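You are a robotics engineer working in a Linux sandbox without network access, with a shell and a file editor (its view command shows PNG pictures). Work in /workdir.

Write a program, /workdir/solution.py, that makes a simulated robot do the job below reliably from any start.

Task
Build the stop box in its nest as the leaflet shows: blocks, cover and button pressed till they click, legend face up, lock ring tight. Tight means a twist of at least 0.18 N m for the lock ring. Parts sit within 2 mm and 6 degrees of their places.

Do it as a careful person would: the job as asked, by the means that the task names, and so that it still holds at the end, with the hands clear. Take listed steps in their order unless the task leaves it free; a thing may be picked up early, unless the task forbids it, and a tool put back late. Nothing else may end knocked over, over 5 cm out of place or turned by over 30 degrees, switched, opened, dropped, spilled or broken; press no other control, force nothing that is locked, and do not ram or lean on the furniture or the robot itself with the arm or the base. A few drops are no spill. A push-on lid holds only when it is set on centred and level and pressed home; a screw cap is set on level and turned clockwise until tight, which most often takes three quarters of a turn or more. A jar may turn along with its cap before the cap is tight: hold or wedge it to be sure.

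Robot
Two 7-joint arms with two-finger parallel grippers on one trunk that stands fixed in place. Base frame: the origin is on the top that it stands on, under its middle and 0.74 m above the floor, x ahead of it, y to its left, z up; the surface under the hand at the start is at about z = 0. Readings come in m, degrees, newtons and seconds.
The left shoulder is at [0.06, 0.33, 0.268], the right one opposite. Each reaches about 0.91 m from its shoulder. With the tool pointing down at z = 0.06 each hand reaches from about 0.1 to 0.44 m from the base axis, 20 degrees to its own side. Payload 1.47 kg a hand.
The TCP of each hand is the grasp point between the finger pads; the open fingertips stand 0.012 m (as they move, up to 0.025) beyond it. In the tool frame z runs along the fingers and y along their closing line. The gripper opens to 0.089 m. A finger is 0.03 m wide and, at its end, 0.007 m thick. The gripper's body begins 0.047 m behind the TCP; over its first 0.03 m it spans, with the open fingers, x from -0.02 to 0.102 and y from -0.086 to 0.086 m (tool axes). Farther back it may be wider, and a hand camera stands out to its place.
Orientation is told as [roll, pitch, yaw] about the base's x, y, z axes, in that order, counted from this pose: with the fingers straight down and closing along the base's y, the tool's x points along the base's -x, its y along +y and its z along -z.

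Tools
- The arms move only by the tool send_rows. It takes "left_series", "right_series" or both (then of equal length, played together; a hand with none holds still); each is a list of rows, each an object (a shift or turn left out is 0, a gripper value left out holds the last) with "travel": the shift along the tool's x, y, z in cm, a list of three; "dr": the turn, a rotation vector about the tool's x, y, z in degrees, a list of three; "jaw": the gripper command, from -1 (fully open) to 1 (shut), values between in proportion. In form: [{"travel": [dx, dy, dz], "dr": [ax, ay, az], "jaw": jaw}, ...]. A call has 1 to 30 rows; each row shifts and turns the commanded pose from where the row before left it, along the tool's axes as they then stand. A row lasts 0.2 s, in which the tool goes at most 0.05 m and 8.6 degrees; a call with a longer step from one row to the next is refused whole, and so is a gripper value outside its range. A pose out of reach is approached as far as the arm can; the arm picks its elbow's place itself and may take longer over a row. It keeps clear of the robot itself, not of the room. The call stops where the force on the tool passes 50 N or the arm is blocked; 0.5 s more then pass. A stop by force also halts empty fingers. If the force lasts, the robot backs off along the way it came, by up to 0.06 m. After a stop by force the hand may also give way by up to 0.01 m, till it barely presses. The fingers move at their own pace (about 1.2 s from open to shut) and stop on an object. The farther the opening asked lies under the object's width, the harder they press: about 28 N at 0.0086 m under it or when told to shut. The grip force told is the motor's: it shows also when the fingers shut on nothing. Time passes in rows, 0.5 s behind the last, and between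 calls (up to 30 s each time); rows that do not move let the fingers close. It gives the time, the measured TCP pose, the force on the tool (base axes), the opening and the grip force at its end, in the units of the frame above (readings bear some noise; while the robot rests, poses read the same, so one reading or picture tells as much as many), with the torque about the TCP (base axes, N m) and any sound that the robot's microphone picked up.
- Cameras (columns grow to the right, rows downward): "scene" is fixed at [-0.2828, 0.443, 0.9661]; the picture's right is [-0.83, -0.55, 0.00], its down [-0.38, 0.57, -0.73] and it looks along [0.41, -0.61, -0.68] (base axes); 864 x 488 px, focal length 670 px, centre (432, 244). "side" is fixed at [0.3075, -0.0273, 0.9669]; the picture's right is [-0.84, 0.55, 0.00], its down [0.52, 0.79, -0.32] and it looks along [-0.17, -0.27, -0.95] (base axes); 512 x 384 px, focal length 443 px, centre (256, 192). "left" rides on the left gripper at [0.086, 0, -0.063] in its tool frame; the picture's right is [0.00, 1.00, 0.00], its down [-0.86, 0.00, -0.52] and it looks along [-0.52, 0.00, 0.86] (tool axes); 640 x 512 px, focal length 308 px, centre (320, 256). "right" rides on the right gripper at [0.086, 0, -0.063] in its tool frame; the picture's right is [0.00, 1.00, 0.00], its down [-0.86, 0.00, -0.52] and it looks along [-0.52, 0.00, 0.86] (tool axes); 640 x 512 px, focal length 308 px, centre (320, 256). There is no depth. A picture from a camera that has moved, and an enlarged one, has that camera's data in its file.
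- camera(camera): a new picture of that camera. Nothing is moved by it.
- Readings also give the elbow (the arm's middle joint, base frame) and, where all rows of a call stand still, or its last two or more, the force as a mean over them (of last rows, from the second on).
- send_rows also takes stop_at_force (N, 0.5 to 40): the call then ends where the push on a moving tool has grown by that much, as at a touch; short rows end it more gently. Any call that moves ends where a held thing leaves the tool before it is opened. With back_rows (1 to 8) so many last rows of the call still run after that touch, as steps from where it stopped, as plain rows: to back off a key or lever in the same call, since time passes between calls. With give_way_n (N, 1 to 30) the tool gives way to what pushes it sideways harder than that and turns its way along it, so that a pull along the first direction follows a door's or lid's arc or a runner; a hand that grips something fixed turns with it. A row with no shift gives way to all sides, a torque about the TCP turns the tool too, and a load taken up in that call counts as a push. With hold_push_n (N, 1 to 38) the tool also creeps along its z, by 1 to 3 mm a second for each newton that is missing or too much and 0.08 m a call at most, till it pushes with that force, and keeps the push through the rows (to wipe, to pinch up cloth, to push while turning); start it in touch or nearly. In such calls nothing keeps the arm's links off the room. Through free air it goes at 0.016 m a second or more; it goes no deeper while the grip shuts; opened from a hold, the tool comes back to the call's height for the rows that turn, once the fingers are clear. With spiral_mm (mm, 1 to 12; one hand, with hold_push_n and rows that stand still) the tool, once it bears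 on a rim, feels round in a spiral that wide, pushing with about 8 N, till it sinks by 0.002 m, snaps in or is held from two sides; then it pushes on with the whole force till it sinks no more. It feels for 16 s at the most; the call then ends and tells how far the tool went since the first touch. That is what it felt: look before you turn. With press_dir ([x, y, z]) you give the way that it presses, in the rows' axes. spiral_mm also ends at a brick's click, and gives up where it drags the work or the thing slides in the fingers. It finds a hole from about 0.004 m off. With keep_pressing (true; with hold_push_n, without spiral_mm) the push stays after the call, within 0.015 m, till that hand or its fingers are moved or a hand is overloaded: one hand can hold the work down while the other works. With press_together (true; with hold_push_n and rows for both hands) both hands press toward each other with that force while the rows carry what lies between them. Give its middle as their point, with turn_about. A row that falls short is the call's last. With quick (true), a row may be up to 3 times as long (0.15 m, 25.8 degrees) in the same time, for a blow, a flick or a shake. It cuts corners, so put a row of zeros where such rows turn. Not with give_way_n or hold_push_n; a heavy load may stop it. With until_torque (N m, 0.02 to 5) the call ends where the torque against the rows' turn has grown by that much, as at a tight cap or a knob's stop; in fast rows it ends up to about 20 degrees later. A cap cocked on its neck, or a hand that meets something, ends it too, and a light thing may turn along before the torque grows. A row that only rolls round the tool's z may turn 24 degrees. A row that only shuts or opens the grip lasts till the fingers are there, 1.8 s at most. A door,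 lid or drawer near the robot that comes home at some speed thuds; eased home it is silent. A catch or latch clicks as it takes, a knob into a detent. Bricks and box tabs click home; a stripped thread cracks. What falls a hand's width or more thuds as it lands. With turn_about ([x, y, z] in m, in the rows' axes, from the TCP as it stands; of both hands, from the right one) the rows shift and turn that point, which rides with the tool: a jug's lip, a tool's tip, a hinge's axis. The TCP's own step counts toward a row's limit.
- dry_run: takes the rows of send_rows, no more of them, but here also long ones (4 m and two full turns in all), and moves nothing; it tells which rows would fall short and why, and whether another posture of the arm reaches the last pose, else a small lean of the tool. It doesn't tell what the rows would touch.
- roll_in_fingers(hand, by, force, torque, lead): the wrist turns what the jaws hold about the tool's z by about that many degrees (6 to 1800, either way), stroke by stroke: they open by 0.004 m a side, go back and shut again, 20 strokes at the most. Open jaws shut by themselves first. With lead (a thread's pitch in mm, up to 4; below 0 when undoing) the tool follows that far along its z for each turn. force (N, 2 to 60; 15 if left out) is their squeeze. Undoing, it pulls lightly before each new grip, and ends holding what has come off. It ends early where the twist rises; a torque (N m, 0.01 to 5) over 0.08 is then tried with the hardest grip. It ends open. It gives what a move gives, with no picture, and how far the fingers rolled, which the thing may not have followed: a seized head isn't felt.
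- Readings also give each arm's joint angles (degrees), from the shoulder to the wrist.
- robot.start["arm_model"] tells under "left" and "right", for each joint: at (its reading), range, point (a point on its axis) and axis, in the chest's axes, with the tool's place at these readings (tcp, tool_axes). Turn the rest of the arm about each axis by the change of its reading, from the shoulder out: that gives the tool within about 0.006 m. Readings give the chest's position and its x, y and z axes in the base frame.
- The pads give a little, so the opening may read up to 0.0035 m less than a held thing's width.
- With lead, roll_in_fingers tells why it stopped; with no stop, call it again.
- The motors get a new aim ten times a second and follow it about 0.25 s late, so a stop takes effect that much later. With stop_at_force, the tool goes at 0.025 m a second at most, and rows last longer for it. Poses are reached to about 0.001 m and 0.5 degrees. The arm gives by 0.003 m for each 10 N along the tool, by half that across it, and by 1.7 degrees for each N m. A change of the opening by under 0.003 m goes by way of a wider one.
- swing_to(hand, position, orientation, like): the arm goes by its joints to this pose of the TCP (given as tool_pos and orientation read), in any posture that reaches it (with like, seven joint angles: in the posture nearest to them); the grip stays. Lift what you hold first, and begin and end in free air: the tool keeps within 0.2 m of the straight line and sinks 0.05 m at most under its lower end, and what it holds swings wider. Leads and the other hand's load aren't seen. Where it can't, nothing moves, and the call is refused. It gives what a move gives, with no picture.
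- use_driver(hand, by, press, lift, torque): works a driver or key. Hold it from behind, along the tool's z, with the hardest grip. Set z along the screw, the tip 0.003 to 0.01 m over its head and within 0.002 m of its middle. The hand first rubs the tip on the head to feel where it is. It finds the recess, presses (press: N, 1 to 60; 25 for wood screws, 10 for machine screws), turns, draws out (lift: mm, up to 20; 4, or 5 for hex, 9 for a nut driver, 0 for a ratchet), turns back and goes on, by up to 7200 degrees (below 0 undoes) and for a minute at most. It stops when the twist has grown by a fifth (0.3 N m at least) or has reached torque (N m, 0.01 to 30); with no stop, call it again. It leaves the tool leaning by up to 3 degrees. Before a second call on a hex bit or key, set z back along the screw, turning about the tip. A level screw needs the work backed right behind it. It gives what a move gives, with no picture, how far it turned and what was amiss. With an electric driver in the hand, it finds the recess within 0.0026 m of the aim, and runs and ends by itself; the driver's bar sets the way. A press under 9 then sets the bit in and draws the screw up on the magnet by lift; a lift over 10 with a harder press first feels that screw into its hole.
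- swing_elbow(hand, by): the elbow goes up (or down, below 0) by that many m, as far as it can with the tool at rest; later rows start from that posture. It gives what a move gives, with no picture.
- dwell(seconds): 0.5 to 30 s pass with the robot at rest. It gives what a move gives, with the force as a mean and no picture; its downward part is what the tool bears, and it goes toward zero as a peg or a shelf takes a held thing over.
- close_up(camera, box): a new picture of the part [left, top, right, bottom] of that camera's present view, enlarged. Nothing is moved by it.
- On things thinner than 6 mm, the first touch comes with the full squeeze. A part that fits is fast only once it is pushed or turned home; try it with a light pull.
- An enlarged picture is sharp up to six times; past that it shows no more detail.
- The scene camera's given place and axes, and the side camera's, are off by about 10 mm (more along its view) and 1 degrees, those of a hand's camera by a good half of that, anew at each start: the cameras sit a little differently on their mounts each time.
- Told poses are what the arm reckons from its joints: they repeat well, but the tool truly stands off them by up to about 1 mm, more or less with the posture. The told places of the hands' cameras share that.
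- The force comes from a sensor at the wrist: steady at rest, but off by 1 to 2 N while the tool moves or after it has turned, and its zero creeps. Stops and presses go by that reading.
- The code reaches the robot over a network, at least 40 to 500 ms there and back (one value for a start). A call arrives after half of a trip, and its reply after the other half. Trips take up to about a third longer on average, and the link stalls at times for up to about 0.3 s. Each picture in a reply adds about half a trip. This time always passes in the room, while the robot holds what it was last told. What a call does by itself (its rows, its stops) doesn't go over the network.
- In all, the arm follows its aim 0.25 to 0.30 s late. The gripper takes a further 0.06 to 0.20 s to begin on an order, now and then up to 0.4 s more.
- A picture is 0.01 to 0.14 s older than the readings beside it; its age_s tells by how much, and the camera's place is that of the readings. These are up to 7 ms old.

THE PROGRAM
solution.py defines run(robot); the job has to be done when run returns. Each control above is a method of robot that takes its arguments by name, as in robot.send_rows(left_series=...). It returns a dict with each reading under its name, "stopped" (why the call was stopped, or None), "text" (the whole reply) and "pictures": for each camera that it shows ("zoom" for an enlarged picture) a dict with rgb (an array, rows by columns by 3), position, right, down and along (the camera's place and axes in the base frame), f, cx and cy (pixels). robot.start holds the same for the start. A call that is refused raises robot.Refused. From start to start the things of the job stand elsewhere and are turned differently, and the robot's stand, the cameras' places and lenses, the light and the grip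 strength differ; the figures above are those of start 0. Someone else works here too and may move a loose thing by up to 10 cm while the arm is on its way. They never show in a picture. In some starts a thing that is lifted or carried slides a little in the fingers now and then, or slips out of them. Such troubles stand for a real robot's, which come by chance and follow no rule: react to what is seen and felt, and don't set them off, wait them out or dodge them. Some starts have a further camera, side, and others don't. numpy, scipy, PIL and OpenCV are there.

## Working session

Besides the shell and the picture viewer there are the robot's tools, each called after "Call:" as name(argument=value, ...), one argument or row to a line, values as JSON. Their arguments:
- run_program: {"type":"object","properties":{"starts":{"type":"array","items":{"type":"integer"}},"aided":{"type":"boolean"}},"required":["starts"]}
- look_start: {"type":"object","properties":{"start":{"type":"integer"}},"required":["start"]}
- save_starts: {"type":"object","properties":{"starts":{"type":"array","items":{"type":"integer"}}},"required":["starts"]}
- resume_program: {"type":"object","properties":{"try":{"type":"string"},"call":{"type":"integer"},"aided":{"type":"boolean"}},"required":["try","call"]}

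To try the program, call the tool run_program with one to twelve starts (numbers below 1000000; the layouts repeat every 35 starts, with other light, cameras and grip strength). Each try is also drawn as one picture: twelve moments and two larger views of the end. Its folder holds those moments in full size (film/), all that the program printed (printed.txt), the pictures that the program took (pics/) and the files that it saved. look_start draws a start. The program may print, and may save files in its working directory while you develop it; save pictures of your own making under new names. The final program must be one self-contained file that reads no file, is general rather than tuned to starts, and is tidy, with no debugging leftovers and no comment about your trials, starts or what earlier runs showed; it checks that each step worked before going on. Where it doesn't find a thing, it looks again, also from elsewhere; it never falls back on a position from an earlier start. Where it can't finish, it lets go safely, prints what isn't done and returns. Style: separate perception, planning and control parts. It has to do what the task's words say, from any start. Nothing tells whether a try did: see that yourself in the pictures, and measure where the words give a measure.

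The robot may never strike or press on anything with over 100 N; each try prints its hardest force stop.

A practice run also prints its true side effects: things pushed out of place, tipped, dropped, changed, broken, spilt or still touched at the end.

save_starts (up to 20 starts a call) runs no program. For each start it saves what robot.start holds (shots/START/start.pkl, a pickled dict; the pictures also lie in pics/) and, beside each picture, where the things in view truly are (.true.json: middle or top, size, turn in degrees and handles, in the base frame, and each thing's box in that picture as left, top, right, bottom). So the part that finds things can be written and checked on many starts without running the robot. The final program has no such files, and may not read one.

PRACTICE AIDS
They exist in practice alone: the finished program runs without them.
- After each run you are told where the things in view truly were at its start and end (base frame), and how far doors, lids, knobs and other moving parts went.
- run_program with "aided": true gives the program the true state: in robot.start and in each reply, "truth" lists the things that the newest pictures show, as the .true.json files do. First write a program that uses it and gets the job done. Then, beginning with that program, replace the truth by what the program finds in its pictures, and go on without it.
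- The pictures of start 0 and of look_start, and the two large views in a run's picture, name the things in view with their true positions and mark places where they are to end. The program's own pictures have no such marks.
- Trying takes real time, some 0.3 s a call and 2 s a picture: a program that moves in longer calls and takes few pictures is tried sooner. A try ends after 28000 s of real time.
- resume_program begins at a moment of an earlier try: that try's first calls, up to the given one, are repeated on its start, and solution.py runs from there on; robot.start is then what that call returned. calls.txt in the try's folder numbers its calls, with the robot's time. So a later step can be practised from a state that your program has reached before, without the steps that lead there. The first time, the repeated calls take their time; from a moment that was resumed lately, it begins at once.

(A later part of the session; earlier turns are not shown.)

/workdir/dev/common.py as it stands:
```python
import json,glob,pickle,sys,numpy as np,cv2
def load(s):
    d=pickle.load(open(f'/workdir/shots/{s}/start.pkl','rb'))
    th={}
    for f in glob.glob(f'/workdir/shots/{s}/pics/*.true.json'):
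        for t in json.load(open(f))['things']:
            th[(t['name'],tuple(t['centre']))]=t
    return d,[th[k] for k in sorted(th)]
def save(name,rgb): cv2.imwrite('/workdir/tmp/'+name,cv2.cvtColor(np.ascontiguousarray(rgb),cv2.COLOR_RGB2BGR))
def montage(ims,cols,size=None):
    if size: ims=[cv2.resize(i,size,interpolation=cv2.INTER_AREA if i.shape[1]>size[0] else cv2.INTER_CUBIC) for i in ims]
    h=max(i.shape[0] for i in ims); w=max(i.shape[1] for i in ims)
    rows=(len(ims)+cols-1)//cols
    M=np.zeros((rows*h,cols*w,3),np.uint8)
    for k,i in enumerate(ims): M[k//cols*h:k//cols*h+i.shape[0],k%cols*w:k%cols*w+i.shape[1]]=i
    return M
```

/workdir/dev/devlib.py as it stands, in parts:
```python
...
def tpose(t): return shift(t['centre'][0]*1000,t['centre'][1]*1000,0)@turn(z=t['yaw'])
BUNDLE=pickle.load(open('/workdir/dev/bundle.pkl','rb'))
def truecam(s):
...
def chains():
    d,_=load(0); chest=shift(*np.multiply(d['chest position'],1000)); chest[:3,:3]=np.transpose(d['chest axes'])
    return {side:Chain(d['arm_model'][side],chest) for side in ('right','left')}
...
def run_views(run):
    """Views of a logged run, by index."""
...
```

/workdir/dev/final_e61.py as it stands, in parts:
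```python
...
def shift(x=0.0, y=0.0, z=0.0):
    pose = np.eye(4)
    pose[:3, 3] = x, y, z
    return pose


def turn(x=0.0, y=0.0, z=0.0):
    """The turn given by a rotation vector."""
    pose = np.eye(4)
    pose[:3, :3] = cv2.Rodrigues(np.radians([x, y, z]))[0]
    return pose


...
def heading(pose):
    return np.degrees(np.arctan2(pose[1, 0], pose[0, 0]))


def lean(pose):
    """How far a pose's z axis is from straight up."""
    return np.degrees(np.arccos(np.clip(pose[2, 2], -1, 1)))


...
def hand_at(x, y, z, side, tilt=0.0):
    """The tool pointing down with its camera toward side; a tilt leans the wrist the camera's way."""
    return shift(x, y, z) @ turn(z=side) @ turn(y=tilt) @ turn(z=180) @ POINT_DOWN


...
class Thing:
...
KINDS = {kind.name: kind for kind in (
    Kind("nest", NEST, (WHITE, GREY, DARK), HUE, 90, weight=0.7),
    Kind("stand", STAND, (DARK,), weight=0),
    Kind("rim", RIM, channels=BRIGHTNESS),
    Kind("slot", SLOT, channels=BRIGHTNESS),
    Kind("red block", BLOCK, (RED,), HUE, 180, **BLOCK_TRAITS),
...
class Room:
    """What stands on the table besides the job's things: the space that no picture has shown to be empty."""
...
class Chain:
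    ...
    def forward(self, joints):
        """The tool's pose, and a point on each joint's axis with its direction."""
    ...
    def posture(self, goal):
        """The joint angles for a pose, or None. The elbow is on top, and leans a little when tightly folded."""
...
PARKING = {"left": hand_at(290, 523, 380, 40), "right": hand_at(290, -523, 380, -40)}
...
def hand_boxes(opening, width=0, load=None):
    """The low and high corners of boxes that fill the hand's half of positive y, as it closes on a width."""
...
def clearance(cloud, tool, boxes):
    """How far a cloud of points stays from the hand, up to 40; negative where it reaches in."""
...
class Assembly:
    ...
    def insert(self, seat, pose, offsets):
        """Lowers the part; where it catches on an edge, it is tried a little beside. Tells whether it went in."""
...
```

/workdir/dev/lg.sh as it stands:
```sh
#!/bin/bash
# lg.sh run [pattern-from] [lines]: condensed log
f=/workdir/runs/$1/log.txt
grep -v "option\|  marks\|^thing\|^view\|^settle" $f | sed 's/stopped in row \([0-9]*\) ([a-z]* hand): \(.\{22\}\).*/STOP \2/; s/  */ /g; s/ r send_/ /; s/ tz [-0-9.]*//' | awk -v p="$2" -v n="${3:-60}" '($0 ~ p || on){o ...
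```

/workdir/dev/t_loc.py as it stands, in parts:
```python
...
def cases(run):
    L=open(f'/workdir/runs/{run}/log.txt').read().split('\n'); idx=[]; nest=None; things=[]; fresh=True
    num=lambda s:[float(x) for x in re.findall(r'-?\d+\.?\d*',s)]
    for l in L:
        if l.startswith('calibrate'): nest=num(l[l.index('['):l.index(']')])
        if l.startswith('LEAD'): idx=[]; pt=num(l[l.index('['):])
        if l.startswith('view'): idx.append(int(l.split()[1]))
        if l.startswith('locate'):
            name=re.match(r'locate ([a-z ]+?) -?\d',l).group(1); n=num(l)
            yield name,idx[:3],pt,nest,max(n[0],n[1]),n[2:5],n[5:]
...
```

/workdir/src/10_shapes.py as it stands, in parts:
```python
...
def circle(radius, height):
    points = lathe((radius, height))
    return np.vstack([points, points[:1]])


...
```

```bash
cd /workdir; dev/lg.sh 070_start269 "^STEP" 400 | sed -n '92,145p;184,215p' | cut -c1-175; grep -n "swing_to" runs/070_start269/calls.txt | sed -n 20,34p | cut -c1-260
```

```text
 170.1 r swing 0 [ 360.7 -422.2 197.1 -0. ] F [-0.4 0.2 0.2] gap 88.8 0.1 J [-49 -5 170 -26]
 172.4 r swing 0 [ 401.1 -337.9 215.6 120.4] F [ 0.2 0.7 -0.3] gap 88.8 0.1 J [-31 0 152 -92]
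locate red block 1.63 flat 1.53 [ 446.07 -421.16 16.18] lean 90.1 90.0
GRASP red block right [ 423.97 -418.94 17.1 85.62] lean 90 tool [ 427.27 -419.2 46.01 -4.38] tilt 30 12 28 False cost 56
 178.1  1 [ 400.9 -338.2 215.4 120.1] F [ 0.2 0.6 -0.3] gap 28.0 0.1 J [-31 0 152 -92]
 180.3 r swing 0 [ 392.4 -416.5 149.9 -4.6] F [-0.5 0.6 -0.1] gap 28.0 0.1 J [-35 -10 175 -18]
 181.4  2 [ 392.4 -416.4 100.8 -4.3] F [-0.4 0.6 0.1] gap 28.0 0.1 J [-22 -20 176 -22]
 184.7 r dwell 0 [ 392.3 -416.3 100.9 -4.3] F [-0.4 0.4 0. ] gap 28.0 0.0 J [-22 -20 176 -22]
 185.5  1 [ 392.3 -416.3 100.9 -4.4] F [-0.4 0.4 0.1] gap 28.0 0.0 J [-22 -20 176 -22]
 188.9  14 [ 427.7 -419. 46.3 -4.3] F [-0.1 0.2 -0.2] gap 28.0 0.0 J [ -11 -116 169 -22]
 190.3  1 [ 427.5 -419.3 45.9 -4.3] F [-0.1 0.1 -0.2] gap 12.0 25.7 J [ -11 -116 169 -22]
 191.6  3 [ 427. -419.1 50.4 -4.3] F [0.1 0.1 0. ] gap 12.0 25.5 J [ -9 -111 169 -18]
 193.6  5 [ 391.7 -416.2 101.2 -4.2] F [ 0. 0.1 -0.2] gap 12.0 24.9 J [ 20 -122 163 64]
 197.1  10 [ 391.9 -416.8 330.7 -4.3] F [ 0.1 -0.1 -0.5] gap 12.0 24.6 J [ 42 -137 128 111]
refused 2 [ 234.27 -111.52 330. -80. ] [ 76.45 8.09 0. 107.95 -29.91 130.37 151.89]
refused 1 [ 673.18 -266.22 330. -62.27] [ 18.35 5.55 0. 114.5 -85.34 48.11 121.86]
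refused 0 [ 620.28 -411.68 330. -11.23] [ -7.74 -8.32 0. 127.8 -32.7 19.37 33.73]
refused 2 [ 234.27 -111.52 260. -80. ] [ 75.65 12.48 0. 113.74 -27.25 121.09 157.14]
refused 1 [ 660.33 -265.55 260. -60.63] [ 17.64 8.37 -0. 119.32 -88.39 44.97 130.12]
refused 0 [ 597.39 -413.8 260. -15.3 ] [ -9.61 -6.39 -0. 134.73 -39.53 14.67 42.96]
refused 2 [202.27 -63.52 260. -80. ] [ 80.42 19.78 0. 103.28 -23.08 125.62 159.79]
refused 1 [ 679.81 -225. 260. -67.53] [ 22.3 13.69 0. 114.61 -93.32 49.5 137.08]
refused 0 [ 611.72 -404.56 260. -11.06] [ -8.2 -3.92 0. 131.73 -51.22 15.75 52.3 ]
refused 2 [202.27 -63.52 260. -80. ] [ 80.42 19.78 0. 103.28 -23.08 125.62 159.79]
 202.2 r swing 0 [ 671.5 -243.2 227.3 -44.2] F [-1.3 -0.3 1.8] gap 1.6 0.0 J [ 12 -28 120 135] stopped (right hand): the held thing left the tool; the commanded pose is n
 203.1  1 [ 670.8 -241.6 226.5 -43.3] F [-2.6 0.9 2.5] gap 0.0 21.9 J [ 12 -28 120 134]
 204.3  1 [ 670.5 -242.7 225.6 -43.3] F [-2.2 -0.4 1.9] gap 16.0 0.0 J [ 12 -28 120 135]
SLIPPED red block
MISHAP the red block slipped out of the fingers
LEAD red block [ 699.29 -252.24 15. ]
 208.3  1 [ 670.4 -242.1 225.1 -43.2] F [-1.5 1. 0.2] gap 88.8 0.5 J [ 12 -28 120 134]
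 211.9 r swing 0 [ 465. -387.2 336.4 -149.8] F [0.2 1.1 0.5] gap 88.8 0.0 J [-34 0 141 109]
 214.5 r swing 0 [ 377.9 -408.9 336.7 -150.3] F [0.5 1. 0.3] gap 88.8 0.2 J [-49 0 149 102]
 218.8 r swing 0 [387.4 -72. 336.9 150. ] F [ 0.5 0.2 -0.4] gap 88.8 0.1 J [-18 2 125 -80]
 219.9 r swing 0 [ 465.7 -117.7 336.6 149.8] F [ 0.7 0.4 -0.7] gap 88.8 0.0 J [-15 1 124 -89]
 221.6 r swing 0 [386.9 -72.3 336.5 149.8] F [ 0.7 0. -0.4] gap 88.8 0.1 J [-18 1 125 -79]
 224.3 r swing 0 [ 360.3 -229.6 379.7 -0.3] F [ 0.5 -0.4 -0.1] gap 88.8 0.0 J [-30 0 120 19]
LEAD red block [ 507.58 -184.01 43. ]
 226.6 r swing 0 [ 407.4 -356.9 280.1 -120.4] F [0.4 0.5 0.4] gap 88.8 0.1 J [-31 -1 144 76]
 229.1 r swing 0 [ 329. -175.1 233.2 0.1] F [ 0.3 -0.3 -0.2] gap 88.8 0.1 J [-50 2 163 49]
 230.3 r swing 0 [ 419.5 -184. 233.6 -0.2] F [-0.1 -0.3 -0.1] gap 88.8 0.2 J [-32 -1 153 39]
 234.0 r swing 0 [ 423.1 -135.3 251.9 149.9] F [ 0.9 0.3 -0.1] gap 88.8 0.1 J [-19 -1 137 -96]
locate red block 1.71 flat 1.52 [ 530.94 -186.42 4.53] lean 90.6 90.0
GRASP red block right [ 536.95 -207.03 6.05 135.57] lean 90 tool [ 513.8 -166.67 28.47 -50.85] tilt 62 34 54 False cost 221
 238.3  1 [ 423.1 -135.3 251.8 149.8] F [ 0.8 0.5 -0.3] gap 53.6 0.1 J [-19 -1 137 -96]
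 243.8 r swing 0 [ 474.5 -118.7 149.5 -50.4] F [ 0. 0.2 -0.4] gap 53.6 0.1 J [ 18 -2 123 140]
 245.2  3 [ 474.5 -119.2 83.5 -51. ] F [ 0.1 0.4 -0.4] gap 53.6 0.0 J [ 26 -2 122 147]
 247.5 r dwell 0 [ 474.5 -119. 83.8 -51.1] F [-0.1 0.4 -0.6] gap 53.6 0.1 J [ 26 -2 122 147]
 248.3  1 [ 474.5 -119. 83.8 -51.1] F [-0.1 0.4 -0.6] gap 53.6 0.0 J [ 26 -2 122 147]
 252.5  18 [ 514.1 -166.3 28.1 -51.1] F [-0.3 -0.2 0.1] gap 53.6 0.0 J [ 34 -4 121 152]
 254.3  1 [ 513.8 -166.3 27.7 -51. ] F [ 0.1 -0.2 0.2] gap 23.6 0.0 J [ 34 -4 121 152] STOP the held thing left th
 255.6  1 [ 513.8 -166.3 27.6 -51. ] F [ 0.1 -0.1 0.3] gap 53.6 0.0 J [ 34 -4 121 152]
 257.4  6 [ 474.4 -118.6 83. -51. ] F [ 0.1 -0.3 0.5] gap 53.6 0.0 J [ 27 0 122 148]
MISHAP the fingers did not get hold of the red block
GRASP red block left [ 536.56 -216.18 6.05 -28.93] lean 90 tool [ 528.82 -170.29 28.47 -71.12] tilt 62 34 54 False cost 299
 339.7 l send_ 1 [290. 523. 379.6 40.1] F [ 2.2 2.3 -0.5] gap 54.0 0.0 J [-33 -1 122 1]
 343.2 l swing 0 [435.9 -58.8 199.5 -71.1] F [ 1.9 2.2 -0.8] gap 54.0 0.0 J [ 1 10 136 -136]
 344.4 l swing 0 [ 509.3 -111.4 200. -71.2] F [ 1.6 2.3 -1.1] gap 54.0 0.1 J [ 15 1 118 -130]
 346.1 l send_ 5 [ 508.6 -111.7 83.5 -71.2] F [ 1.7 2.1 -1.4] gap 54.0 0.0 J [ 30 0 116 -149]
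 348.3 l dwell 0 [ 508.5 -111.9 83.3 -71.2] F [ 2.2 1.9 -1.3] gap 54.0 0.1 J [ 30 0 116 -149]
 349.1 l send_ 1 [ 508.6 -111.8 83.3 -71.2] F [ 1.8 2.2 -1.4] gap 54.0 0.1 J [ 30 0 116 -149]
 353.2 l send_ 19 [ 527.9 -170.3 39.8 -71.1] F [-0.7 0.1 0.1] gap 54.0 0.1 J [ 43 0 102 -150] STOP the force on the tool 
 355.0 l send_ 6 [ 510.2 -111.8 83.1 -71.2] F [-0.2 -0.2 -0.1] gap 54.0 0.0 J [ 30 -1 116 -149]
MISHAP the fingers did not get hold of the red block
LEAD red block [ 536.99 -194.18 15. ]
 358.5 l send_ 5 [ 509.6 -111.6 200.1 -71.2] F [-0.3 -0.1 0.3] gap 54.0 0.1 J [ 15 1 118 -130]
 360.5 l swing 0 [436.5 -59.3 199.7 -71.2] F [0. 0.1 0.6] gap 54.0 0.0 J [ 1 2 136 -136]
 364.0 l swing 0 [289.9 523.3 380.7 40.4] F [0.2 0.2 1. ] gap 54.0 0.1 J [-33 -1 122 1]
 365.5 r swing 0 [ 292. -432.7 380. -39.9] F [ 1. -1. 0.6] gap 88.8 0.1 J [-42 0 127 16]
 368.3 r swing 0 [364.5 -93.7 252.4 -29.7] F [ 0.5 -0.4 0.7] gap 88.8 0.2 J [-20 3 140 109]
 374.2 r swing 0 [ 347.6 -365.3 252.7 60.2] F [0.3 0.2 0.8] gap 88.8 0.0 J [ -40 -2 154 -110]
 375.5 r swing 0 [ 437.8 -366.7 252.7 60.2] F [ 0.3 -0.2 0.7] gap 88.8 0.0 J [ -22 0 142 -108]
 378.8  6 [ 437. -366.9 400.1 60. ] F [0.4 0.1 0.5] gap 88.8 0.0 J [-26 -3 122 -93]
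 379.9 r swing 0 [ 347. -364.8 400.5 60. ] F [0.4 0.1 1. ] gap 88.8 0.0 J [-40 0 131 -99]
 383.0 r swing 0 [354.3 14.5 400.2 120. ] F [ 1.2 -0.7 0.1] gap 88.8 0.1 J [ 12 6 78 -58]
 384.8 r swing 0 [436.8 -21.3 400.4 120. ] F [ 1.4 -0.4 0.4] gap 88.8 0.1 J [ 14 3 78 -67]
 386.7  6 [437. -21.4 252.5 119.9] F [ 1.3 -0.6 0.6] gap 88.8 0.0 J [ 14 -1 100 -55]
locate red block 1.59 flat 1.60 [ 536.93 -194.13 6.38] lean 90.2 90.0
GRASP red block right [ 536.59 -216.37 6.05 -90.24] lean 90 tool [ 528.79 -170.5 28.47 -71.04] tilt 62 34 54 False cost 319
 393.6  1 [437.6 -21.6 252.4 120. ] F [ 1.3 -0.5 0.5] gap 53.6 0.0 J [ 14 0 100 -55]
 398.2 r swing 0 [435. -60.1 200.4 -71.4] F [ 0.4 -0.1 0.2] gap 53.6 0.1 J [ 28 -1 97 140]
 400.1 r swing 0 [ 507.9 -111.2 199.9 -71.3] F [0.3 0.1 0.2] gap 53.6 0.1 J [ 28 -1 97 135]
 402.6  5 [ 509.2 -111.8 83.5 -71.3] F [0.4 0. 0.2] gap 53.6 0.1 J [ 40 -1 98 144]
 404.8 r dwell 0 [ 509. -111.7 83.4 -71.3] F [ 0.4 -0.2 0.1] gap 53.6 0.0 J [ 40 -1 98 144]
 405.6  1 [ 509. -111.7 83.4 -71.3] F [ 0.5 -0.2 0.2] gap 53.6 0.1 J [ 40 -1 98 144]
 410.0  19 [ 528.3 -170.6 36.3 -71.2] F [-1.6 -0.1 0.2] gap 53.6 0.0 J [ 42 -4 104 147] STOP the force on the tool 
130:130 134.4 s swing_to
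135:135 141.1 s swing_to
141:141 146.8 s swing_to
147:147 152.5 s swing_to
153:153 160.4 s swing_to
156:156 162.4 s swing_to
159:159 166.6 s swing_to
162:162 170.1 s swing_to
165:165 172.4 s swing_to
172:172 180.3 s swing_to
187:187 202.2 s swing_to
192:192 211.9 s swing_to
195:195 214.5 s swing_to
196:196 218.8 s swing_to
197:197 219.9 s swing_to
```

```bash
cd /workdir; ls runs/070_start269/film; for f in runs/06[4-9]_*/log.txt runs/070_*/log.txt; do awk -v f=$f '/ J \[/{s=$0; sub(/.* J \[/,"",s); sub(/\].*/,"",s); split(s,a," "); v=a[2]<0?-a[2]:a[2]; if(v>m)m=v} /^refused/{r++} END{if(m>25||r>0)print f,"max|j3|",m,"refused",r}' $f; done
```

```text
00_0s.png
01_35s.png
02_71s.png
03_127s.png
04_180s.png
05_257s.png
06_359s.png
07_497s.png
08_652s.png
09_804s.png
10_942s.png
11_1097s.png
runs/068_start235/log.txt max|j3| 43 refused 
runs/068_start236/log.txt max|j3| 43 refused 
runs/068_start237/log.txt max|j3| 55 refused 
runs/068_start238/log.txt max|j3| 43 refused 
runs/068_start239/log.txt max|j3| 43 refused 3
runs/068_start240/log.txt max|j3| 65 refused 
runs/068_start241/log.txt max|j3| 44 refused 
runs/068_start242/log.txt max|j3| 43 refused 
runs/068_start243/log.txt max|j3| 43 refused 
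runs/068_start244/log.txt max|j3| 118 refused 3
runs/068_start245/log.txt max|j3| 42 refused 
runs/068_start246/log.txt max|j3| 43 refused 1
runs/069_start247/log.txt max|j3| 43 refused 
runs/069_start248/log.txt max|j3| 49 refused 
runs/069_start249/log.txt max|j3| 47 refused 
runs/069_start250/log.txt max|j3| 65 refused 
runs/069_start251/log.txt max|j3| 43 refused 
runs/069_start252/log.txt max|j3| 43 refused 
runs/069_start253/log.txt max|j3| 43 refused 
runs/069_start254/log.txt max|j3| 43 refused 
runs/069_start255/log.txt max|j3| 37 refused 
runs/069_start256/log.txt max|j3| 43 refused 
runs/069_start257/log.txt max|j3| 43 refused 
runs/069_start258/log.txt max|j3| 43 refused 
runs/070_start249/log.txt max|j3| 53 refused 
runs/070_start259/log.txt max|j3| 44 refused 
runs/070_start260/log.txt max|j3| 36 refused 
runs/070_start261/log.txt max|j3| 37 refused 
runs/070_start262/log.txt max|j3| 43 refused 
runs/070_start263/log.txt max|j3| 22 refused 6
runs/070_start264/log.txt max|j3| 43 refused 1
runs/070_start265/log.txt max|j3| 44 refused 
runs/070_start266/log.txt max|j3| 43 refused 
runs/070_start267/log.txt max|j3| 43 refused 
runs/070_start268/log.txt max|j3| 43 refused 
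runs/070_start269/log.txt max|j3| 137 refused 11
```

```bash
cd /workdir; sed -n 172,190p runs/070_start269/calls.txt | cut -c1-120; dev/lg.sh 068_start244 "^STEP" 900 | grep -B6 -A12 -m1 -E "J \[ ?-?[0-9]+ -?(1[0-9][0-9]|[6-9][0-9]) " | cut -c1-150; cd dev; python3 - <<'E'
from devlib import *
c=chains()['right']; print(c.limits, c.foot, c.points, c.axes)
g=hand_at(427.27,-419.2,46,-4.38,30); print(c.posture(g), c.posture(shift(20)@g))
E
for s in 068_start240 069_start250 068_start237; do ./lg.sh $s "^STEP" 900 | grep -B2 -A3 -m1 -E "J \[ ?-?[0-9]+ -?(1[0-9][0-9]|[5-9][0-9]) " | cut -c1-150; echo; done
```

```text
172 180.3 s swing_to
173 180.4 s dry_run
174 181.4 s send_rows
175 181.5 s dry_run
176 183.1 s dry_run
177 183.1 s dry_run
178 184.7 s dwell
179 185.5 s send_rows
180 188.9 s send_rows
181 190.3 s send_rows
182 191.6 s send_rows
183 193.6 s send_rows
184 193.9 s dry_run
185 197.1 s send_rows
186 197.8 s dry_run
187 202.2 s swing_to
188 203.1 s send_rows
189 204.3 s send_rows
190 204.4 s dry_run
 86.5 r swing 0 [354.8 50.4 150. -5.2] F [ 0.1 -0.1 -0.3] gap 12.0 28.0 J [ 2 8 130 60]
refused 1 [398.24 33.09 150. 40. ] [ 57.37 3.94 -0. 152.7 31.91 -23.54 -17.24]
 88.4 r swing 0 [360.9 83.1 149.6 16.6] F [0. 0. 0.] gap 12.0 27.9 J [ 2 12 141 24]
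refused 0 [398.24 33.09 150. 40. ] [ 57.37 3.94 -0. 152.7 31.91 -23.54 -17.24]
 90.6  5 [361.6 82.6 260. 16.6] F [-0.1 0. 0. ] gap 12.0 27.7 J [-10 11 133 26]
 92.4 r swing 0 [398.6 32.5 260.3 39.8] F [-0.3 0. -0.1] gap 12.0 27.2 J [-16 1 148 35]
 95.1  7 [398.2 32.9 88.4 39.9] F [-0.2 0.1 -0.2] gap 12.0 27.7 J [-38 110 150 57]
 97.8  8 [397.8 33.5 51.1 40. ] F [-0.3 -0.1 -0.1] gap 12.0 27.7 J [-47 117 149 58]
 100.1  9 [398.4 32.6 42.5 40. ] F [ 0.1 -0.3 0.6] gap 12.0 27.1 J [-49 118 148 58] STOP the force on the tool 
 101.4  1 [398.5 32.6 42.4 40. ] F [ 0.1 -0.2 0.1] gap 28.0 0.1 J [-49 118 148 58]
PUT ASIDE [416.17 47.62 -0.96 130.07] lean 0 True
 103.0  4 [398.2 32.2 97.4 40. ] F [ 0. 0.1 -0.2] gap 28.0 0.0 J [-36 108 151 56]
GRASP red block right [416.17 47.62 0. 130.07] lean 0 tool [420.67 42.26 54.36 -49.93] tilt 0 34 49 True cost -15
 105.5  3 [398.4 33. 150.4 40. ] F [-0.2 0.4 -0.1] gap 28.0 0.0 J [-22 92 151 54]
 106.9  1 [398.4 33.1 150.2 40. ] F [-0.1 0. 0. ] gap 48.8 0.0 J [-22 92 151 54]
 109.8 r swing 0 [421.2 42.2 150.1 -50.1] F [ 0.5 0.1 -0.3] gap 48.8 0.1 J [ 14 1 113 96]
 111.2  2 [421. 42.1 109.4 -50. ] F [0.6 0. 0.1] gap 48.8 0.1 J [ 18 1 115 96]
fit red block [ 0.6 0.12 -0. 0. -0. -0.52] 1.0
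 114.4 r dwell 0 [421. 42. 109.6 -50. ] F [0.4 0.2 0. ] gap 48.8 0.1 J [ 17 1 115 96]
[[-172.  172.]
 [-113.  115.]
 [-172.  172.]
 [   0.  178.]
 [-172.  172.]
 [ -92.  175.]
 [-172.  172.]] [  59.9 -329.9] [[  59.9 -329.9  268.1]
 [  59.9 -329.9  268.1]
 [ -48.9 -198.3  506.2]
 [  -9.5 -217.7  535. ]
 [ 284.4 -404.8  578.7]
 [ 284.4 -404.8  578.7]
 [ 346.6 -448.7  481.8]] [[ 0.    0.    1.  ]
 [ 0.77  0.64  0.  ]
 [-0.37  0.45  0.81]
 [ 0.55  0.81 -0.2 ]
 [ 0.82 -0.57 -0.09]
 [ 0.57  0.82 -0.  ]
 [-0.   -0.   -1.  ]]
[-11.59  22.64   0.   119.05  -3.88  68.14  -4.8 ] [-11.12  25.62   0.   114.27  -3.58  69.97  -4.61]
 99.7 r dwell 0 [ 232.3 -355.8 112.3 -89.6] F [-0.1 0.1 -0.2] gap 34.0 25.1 J [-65 2 181 80]
 100.5  1 [ 232.6 -356.4 112.2 -90.1] F [-0.2 0.1 -0.3] gap 34.0 24.9 J [-65 2 181 80]
 106.3  24 [ 232.6 -356.3 67.6 -90.1] F [-0.1 0.1 -0.5] gap 34.0 25.2 J [-79 -62 181 121] heard: snap STOP the force on the tool 
insert [0 0] short by 0.6
 108.0  1 [ 232.5 -356.4 68.5 -90.1] F [ 0.3 -0.2 0.1] gap 44.0 0.1 J [-79 -62 181 121]
 109.4  4 [ 232.6 -356.5 118.7 -90.1] F [0.1 0. 0. ] gap 44.0 0.1 J [-85 -48 176 121]

 71.2 r dwell 0 [ 232.9 -355.4 112.4 -89.8] F [ 0.2 -0.1 -0.2] gap 34.0 25.3 J [-64 -2 181 83]
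 72.0  1 [ 232.9 -355.4 112.4 -89.8] F [ 0.1 0. -0.4] gap 34.0 25.5 J [-64 -2 181 83]
 77.8  26 [ 232.7 -355.9 65. -89.8] F [ 0.2 0.1 -1. ] gap 34.0 25.6 J [-81 -65 181 122] heard: snap STOP the force on the tool 
insert [0 0] short by 1.0
 79.0  1 [ 232.7 -355.9 65. -89.8] F [0. 0. 0.1] gap 44.0 0.1 J [-81 -65 181 121]
 80.4  4 [ 232.2 -355.8 115.1 -89.8] F [ 0. 0.3 -0.1] gap 44.0 0.0 J [-87 -51 176 122]

 159.6  3 [ 22.4 159.9 149.7 168.3] F [ 0. 0.6 -0.3] gap 34.0 25.0 J [ 9 5 124 -110]
 163.2 r swing 0 [205.1 11.7 150.3 60.1] F [-0.4 0.9 0.1] gap 34.0 25.2 J [-27 -3 169 25]
 164.9  4 [205.2 11.2 74.3 60. ] F [-0.2 0.6 0.2] gap 34.0 25.5 J [-10 55 171 24]
 167.8  8 [205.5 11.4 37.6 60.1] F [-0.1 -0.1 -0.2] gap 34.0 24.9 J [ 12 48 168 -20]
 169.6  9 [205.1 11.3 30. 60.1] F [0.8 0. 1.1] gap 34.0 25.3 J [ 16 46 167 -21] STOP the force on the tool 
 170.8  1 [205.1 11.3 29.9 60.1] F [0.3 0.2 0.1] gap 50.0 0.1 J [ 16 46 167 -21]
```

```bash
cd /workdir; dev/lg.sh 070_start269 "^STEP" 900 | grep -n " l " | cut -c1-175 | sed -n 12,60p; cat runs/070_start269/printed.txt | tail -20
```

```text
236: 448.6 l send_ 1 [290.4 522.2 380.4 40.1] F [0.3 0.2 0.9] gap 62.8 0.1 J [-33 -1 122 1]
237: 451.5 l swing 0 [ 498.5 -208.3 149.9 -161.3] F [-0.9 -1.6 2.1] gap 62.8 0.2 J [ 45 1 70 -86]
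238: 453.0 l send_ 3 [ 499.1 -207.2 82.5 -161.2] F [-1.4 -1.9 1.8] gap 62.8 0.0 J [ 50 0 72 -81]
239: 455.1 l dwell 0 [ 499.1 -207.4 82.8 -161.1] F [-1.2 -1.8 2. ] gap 62.8 0.0 J [ 50 0 72 -81]
240: 456.0 l send_ 1 [ 499.1 -207.4 82.8 -161.1] F [-1.2 -1.8 1.8] gap 62.8 0.1 J [ 50 0 72 -81]
241: 459.6 l send_ 15 [ 532.7 -197.4 29.6 -161.1] F [-1.9 0. 2.5] gap 63.2 0.5 J [ 57 0 69 -82]
242: 461.2 l send_ 5 [ 499.5 -206.1 80.2 -161.4] F [-0.3 0. 0.2] gap 62.8 0.0 J [ 50 1 72 -81]
245: 464.1 l send_ 3 [ 498.7 -206.2 149. -161.4] F [-0.5 0. -0.2] gap 62.8 0.1 J [ 45 2 70 -86]
246: 465.7 l swing 0 [ 599. 81.6 213.5 -106.2] F [ 0. -1. -0.7] gap 62.8 0.1 J [ 25 0 89 -66] stopped (left hand): the force on the tool passed its limit at 50 N (the reading
247: 467.5 l send_ 2 [ 599.8 83.5 259. -106.1] F [ 0.9 1.3 -0.7] gap 62.8 0.0 J [ 23 1 83 -68]
248: 470.5 l swing 0 [290.2 523.4 379.9 39.9] F [ 1.4 2.2 -0.9] gap 62.8 0.1 J [-33 -1 122 0]
265: 506.4 l send_ 1 [290.4 523.2 379.8 39.9] F [ 1.5 1.9 -1.2] gap 54.0 0.0 J [-33 -1 122 1]
266: 510.1 l swing 0 [434.6 -60.2 199.4 -70.4] F [ 0.6 1.7 -1.8] gap 54.0 0.1 J [ 1 8 136 -136]
267: 512.1 l swing 0 [ 508.7 -111.3 199.8 -71.2] F [ 0.8 2. -1.6] gap 54.0 0.2 J [ 15 0 118 -130]
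268: 513.8 l send_ 5 [ 509.4 -111.7 84.2 -71.3] F [ 1. 2.3 -1.6] gap 54.0 0.1 J [ 30 -1 116 -149]
269: 516.0 l dwell 0 [ 507.8 -111.5 83.6 -71.2] F [ 1.1 1.9 -1.5] gap 54.0 0.1 J [ 30 -1 116 -149]
270: 516.9 l send_ 1 [ 507.9 -111.5 83.6 -71.2] F [ 1. 1.9 -1.4] gap 54.0 0.0 J [ 30 -1 116 -149]
271: 521.3 l send_ 19 [ 527.9 -171.2 31.8 -71.5] F [-1.9 0.3 3.5] gap 54.0 0.1 J [ 44 0 101 -151]
272: 523.9 l send_ 6 [ 509.9 -112. 81. -70.1] F [ 0. 0.5 -0.3] gap 54.0 0.0 J [ 30 -1 116 -148]
275: 527.4 l send_ 5 [ 509.4 -112.1 199.1 -70.2] F [0.1 0.2 0.1] gap 54.0 0.1 J [ 15 1 118 -128]
276: 528.6 l swing 0 [439. -56.5 199.6 -70.1] F [-0.1 -0.1 0. ] gap 54.0 0.0 J [ 1 1 136 -135]
277: 532.0 l swing 0 [289.5 523.1 380.2 40. ] F [0.9 0.4 0.5] gap 54.0 0.0 J [-33 -1 122 0]
Trying again: the red block slipped out of the fingers.
Trying again: the red block slipped out of the fingers.
Trying again: the fingers did not get hold of the red block.
Trying again: the fingers did not get hold of the red block.
Trying again: the fingers did not get hold of the red block.
Trying again: the fingers did not get hold of the red block.
Trying again: the fingers did not get hold of the red block.
Trying again: the fingers did not get hold of the red block.
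Trying again: the fingers did not get hold of the red block.
```

```bash
cd /workdir/dev; grep -n "^thing\|^calibrate" ../runs/070_start269/log.txt | head -12 | cut -c1-120; grep -n "50 N" ../runs/070_start269/log.txt | cut -c1-330; cat > /tmp/r269.py <<'E'
import sys,time,re; sys.path.insert(0,'/workdir/dev')
from devlib import *
V,get=run_views('070_start269')
L=open('/workdir/runs/070_start269/log.txt').read().split('\n')
num=lambda s:[float(x) for x in re.findall(r'-?\d+\.?\d*',s)]
nest=[num(l[l.index('['):l.index(']')]) for l in L if l.startswith('calibrate')][-1]
th=[Thing(KINDS['nest'],shift(*nest[:3])@turn(z=nest[3]))]
for l in [l for l in L if l.startswith('thing')][:8]:
    n=num(l); th.append(Thing(KINDS[l[6:l.index('[')].strip()],shift(*n[:3])@turn(z=n[3])))
vs=[get(i) for i in range(6)]
room=Room(vs,th)
im=np.clip(room.heights*255/400,0,255).astype(np.uint8)
im=cv2.applyColorMap(cv2.resize(im,None,fx=5,fy=5,interpolation=cv2.INTER_NEAREST),cv2.COLORMAP_JET)
P=lambda x,y:(int((y+880)/8*5),int((x+160)/8*5))
ch=chains()['left']
a=ch.posture(hand_at(498.7,-206.2,149,-161.4,31)); b=ch.posture(PARKING['left']); print(a,b)
for f in np.linspace(0,1,21):
    T=ch.forward(a+(b-a)*f)[0]; c=clearance(room.cloud,T,hand_boxes(63)); print(round(f,2),T[:3,3],round(heading(T)),round(lean(T)),round(c,1))
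    cv2.circle(im,P(*T[:2,3]),3,(255,255,255),-1)
cv2.circle(im,P(599,82),6,(255,0,255),2)
cv2.imwrite('/workdir/tmp/r269.png',np.vstack([cv2.resize(im[::-1,::-1],(1280,830)),np.hstack([vs[4].rgb[::-1,::-1,::-1],vs[5].rgb[::-1,::-1,::-1]])]))
E
python3 /tmp/r269.py
```

```text
21:calibrate 0.8388157894736843 [ 332.35 -365.58    0.    -90.03] (array([ 3.67,  5.27, -2.83,  0.82, -0.2 , -0.24,  2.0
29:calibrate 0.7686044003451251 [ 332.32 -365.28    0.    -89.96] (array([ 3.59,  4.36, -2.78,  0.71, -0.19, -0.24, -0.2
30:thing red block [ 379.72 -134.73    0.     45.  ] 0.9
31:thing green block [ 170.95 -112.74    0.     39.  ] 0.74
32:thing red block [226.06 -77.73   0.    51.  ] 0.8
33:thing gland [ 319.32 -232.03    0.    162.  ] 0.83
34:thing cover [ 406.32 -513.23    0.     12.  ] 0.9
35:thing legend [357.76 -60.59  16.   -89.96] 0.9
36:thing ring [ 393.46 -217.5     0.      0.  ] 0.69
37:thing button [ 210.57 -250.33    0.      0.  ] 0.95
191:thing red block [ 423.97 -418.94   17.1    85.62] 0
192:thing gland [ 319.32 -232.03    0.    162.  ] 0.83
471:    465.7 l swing 0 [ 599.    81.6  213.5 -106.2] F [ 0.  -1.  -0.7] tz -0.01 gap 62.8 0.1 J [ 25   0  89 -66] stopped (left hand): the force on the tool passed its limit at 50 N (the readings are from after the stop); th
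[ 59.36  44.48   0.    70.99 -34.69  62.25 -86.12] [-39.97 -33.19   0.   121.99  -0.    91.2    0.03]
0.0 [ 498.7 -206.2  149. ] -161 149 -10.1
0.05 [ 534.38 -157.15  171.04] -150 150 -25.6
0.1 [ 563.88 -105.38  192.17] -138 151 -35.4
0.15 [587.01 -51.74 212.34] -127 153 -40.7
0.2 [603.71   2.94 231.49] -116 154 -41.8
0.25 [614.04  57.81 249.6 ] -106 155 -22.1
0.3 [618.13 112.08 266.6 ] -95 157 -29.0
0.35 [616.27 164.99 282.48] -85 158 -41.1
0.4 [608.8  215.82 297.21] -75 160 -22.3
0.45 [596.17 263.96 310.74] -65 161 -31.3
0.5 [578.91 308.84 323.08] -55 163 -40.3
0.55 [557.58 349.99 334.21] -46 165 -40.3
0.6 [532.82 387.03 344.11] -36 166 -42.0
0.65 [505.28 419.7  352.79] -26 168 -29.7
0.7 [475.64 447.81 360.24] -17 170 -21.3
0.75 [444.58 471.28 366.48] -7 171 -21.4
0.8 [412.76 490.15 371.51] 2 173 -6.8
0.85 [380.81 504.51 375.36] 12 175 23.3
0.9 [349.35 514.58 378.03] 21 177 40.0
0.95 [318.91 520.62 379.57] 31 178 40.0
1.0 [290. 523. 380.] 40 180 40.0
```

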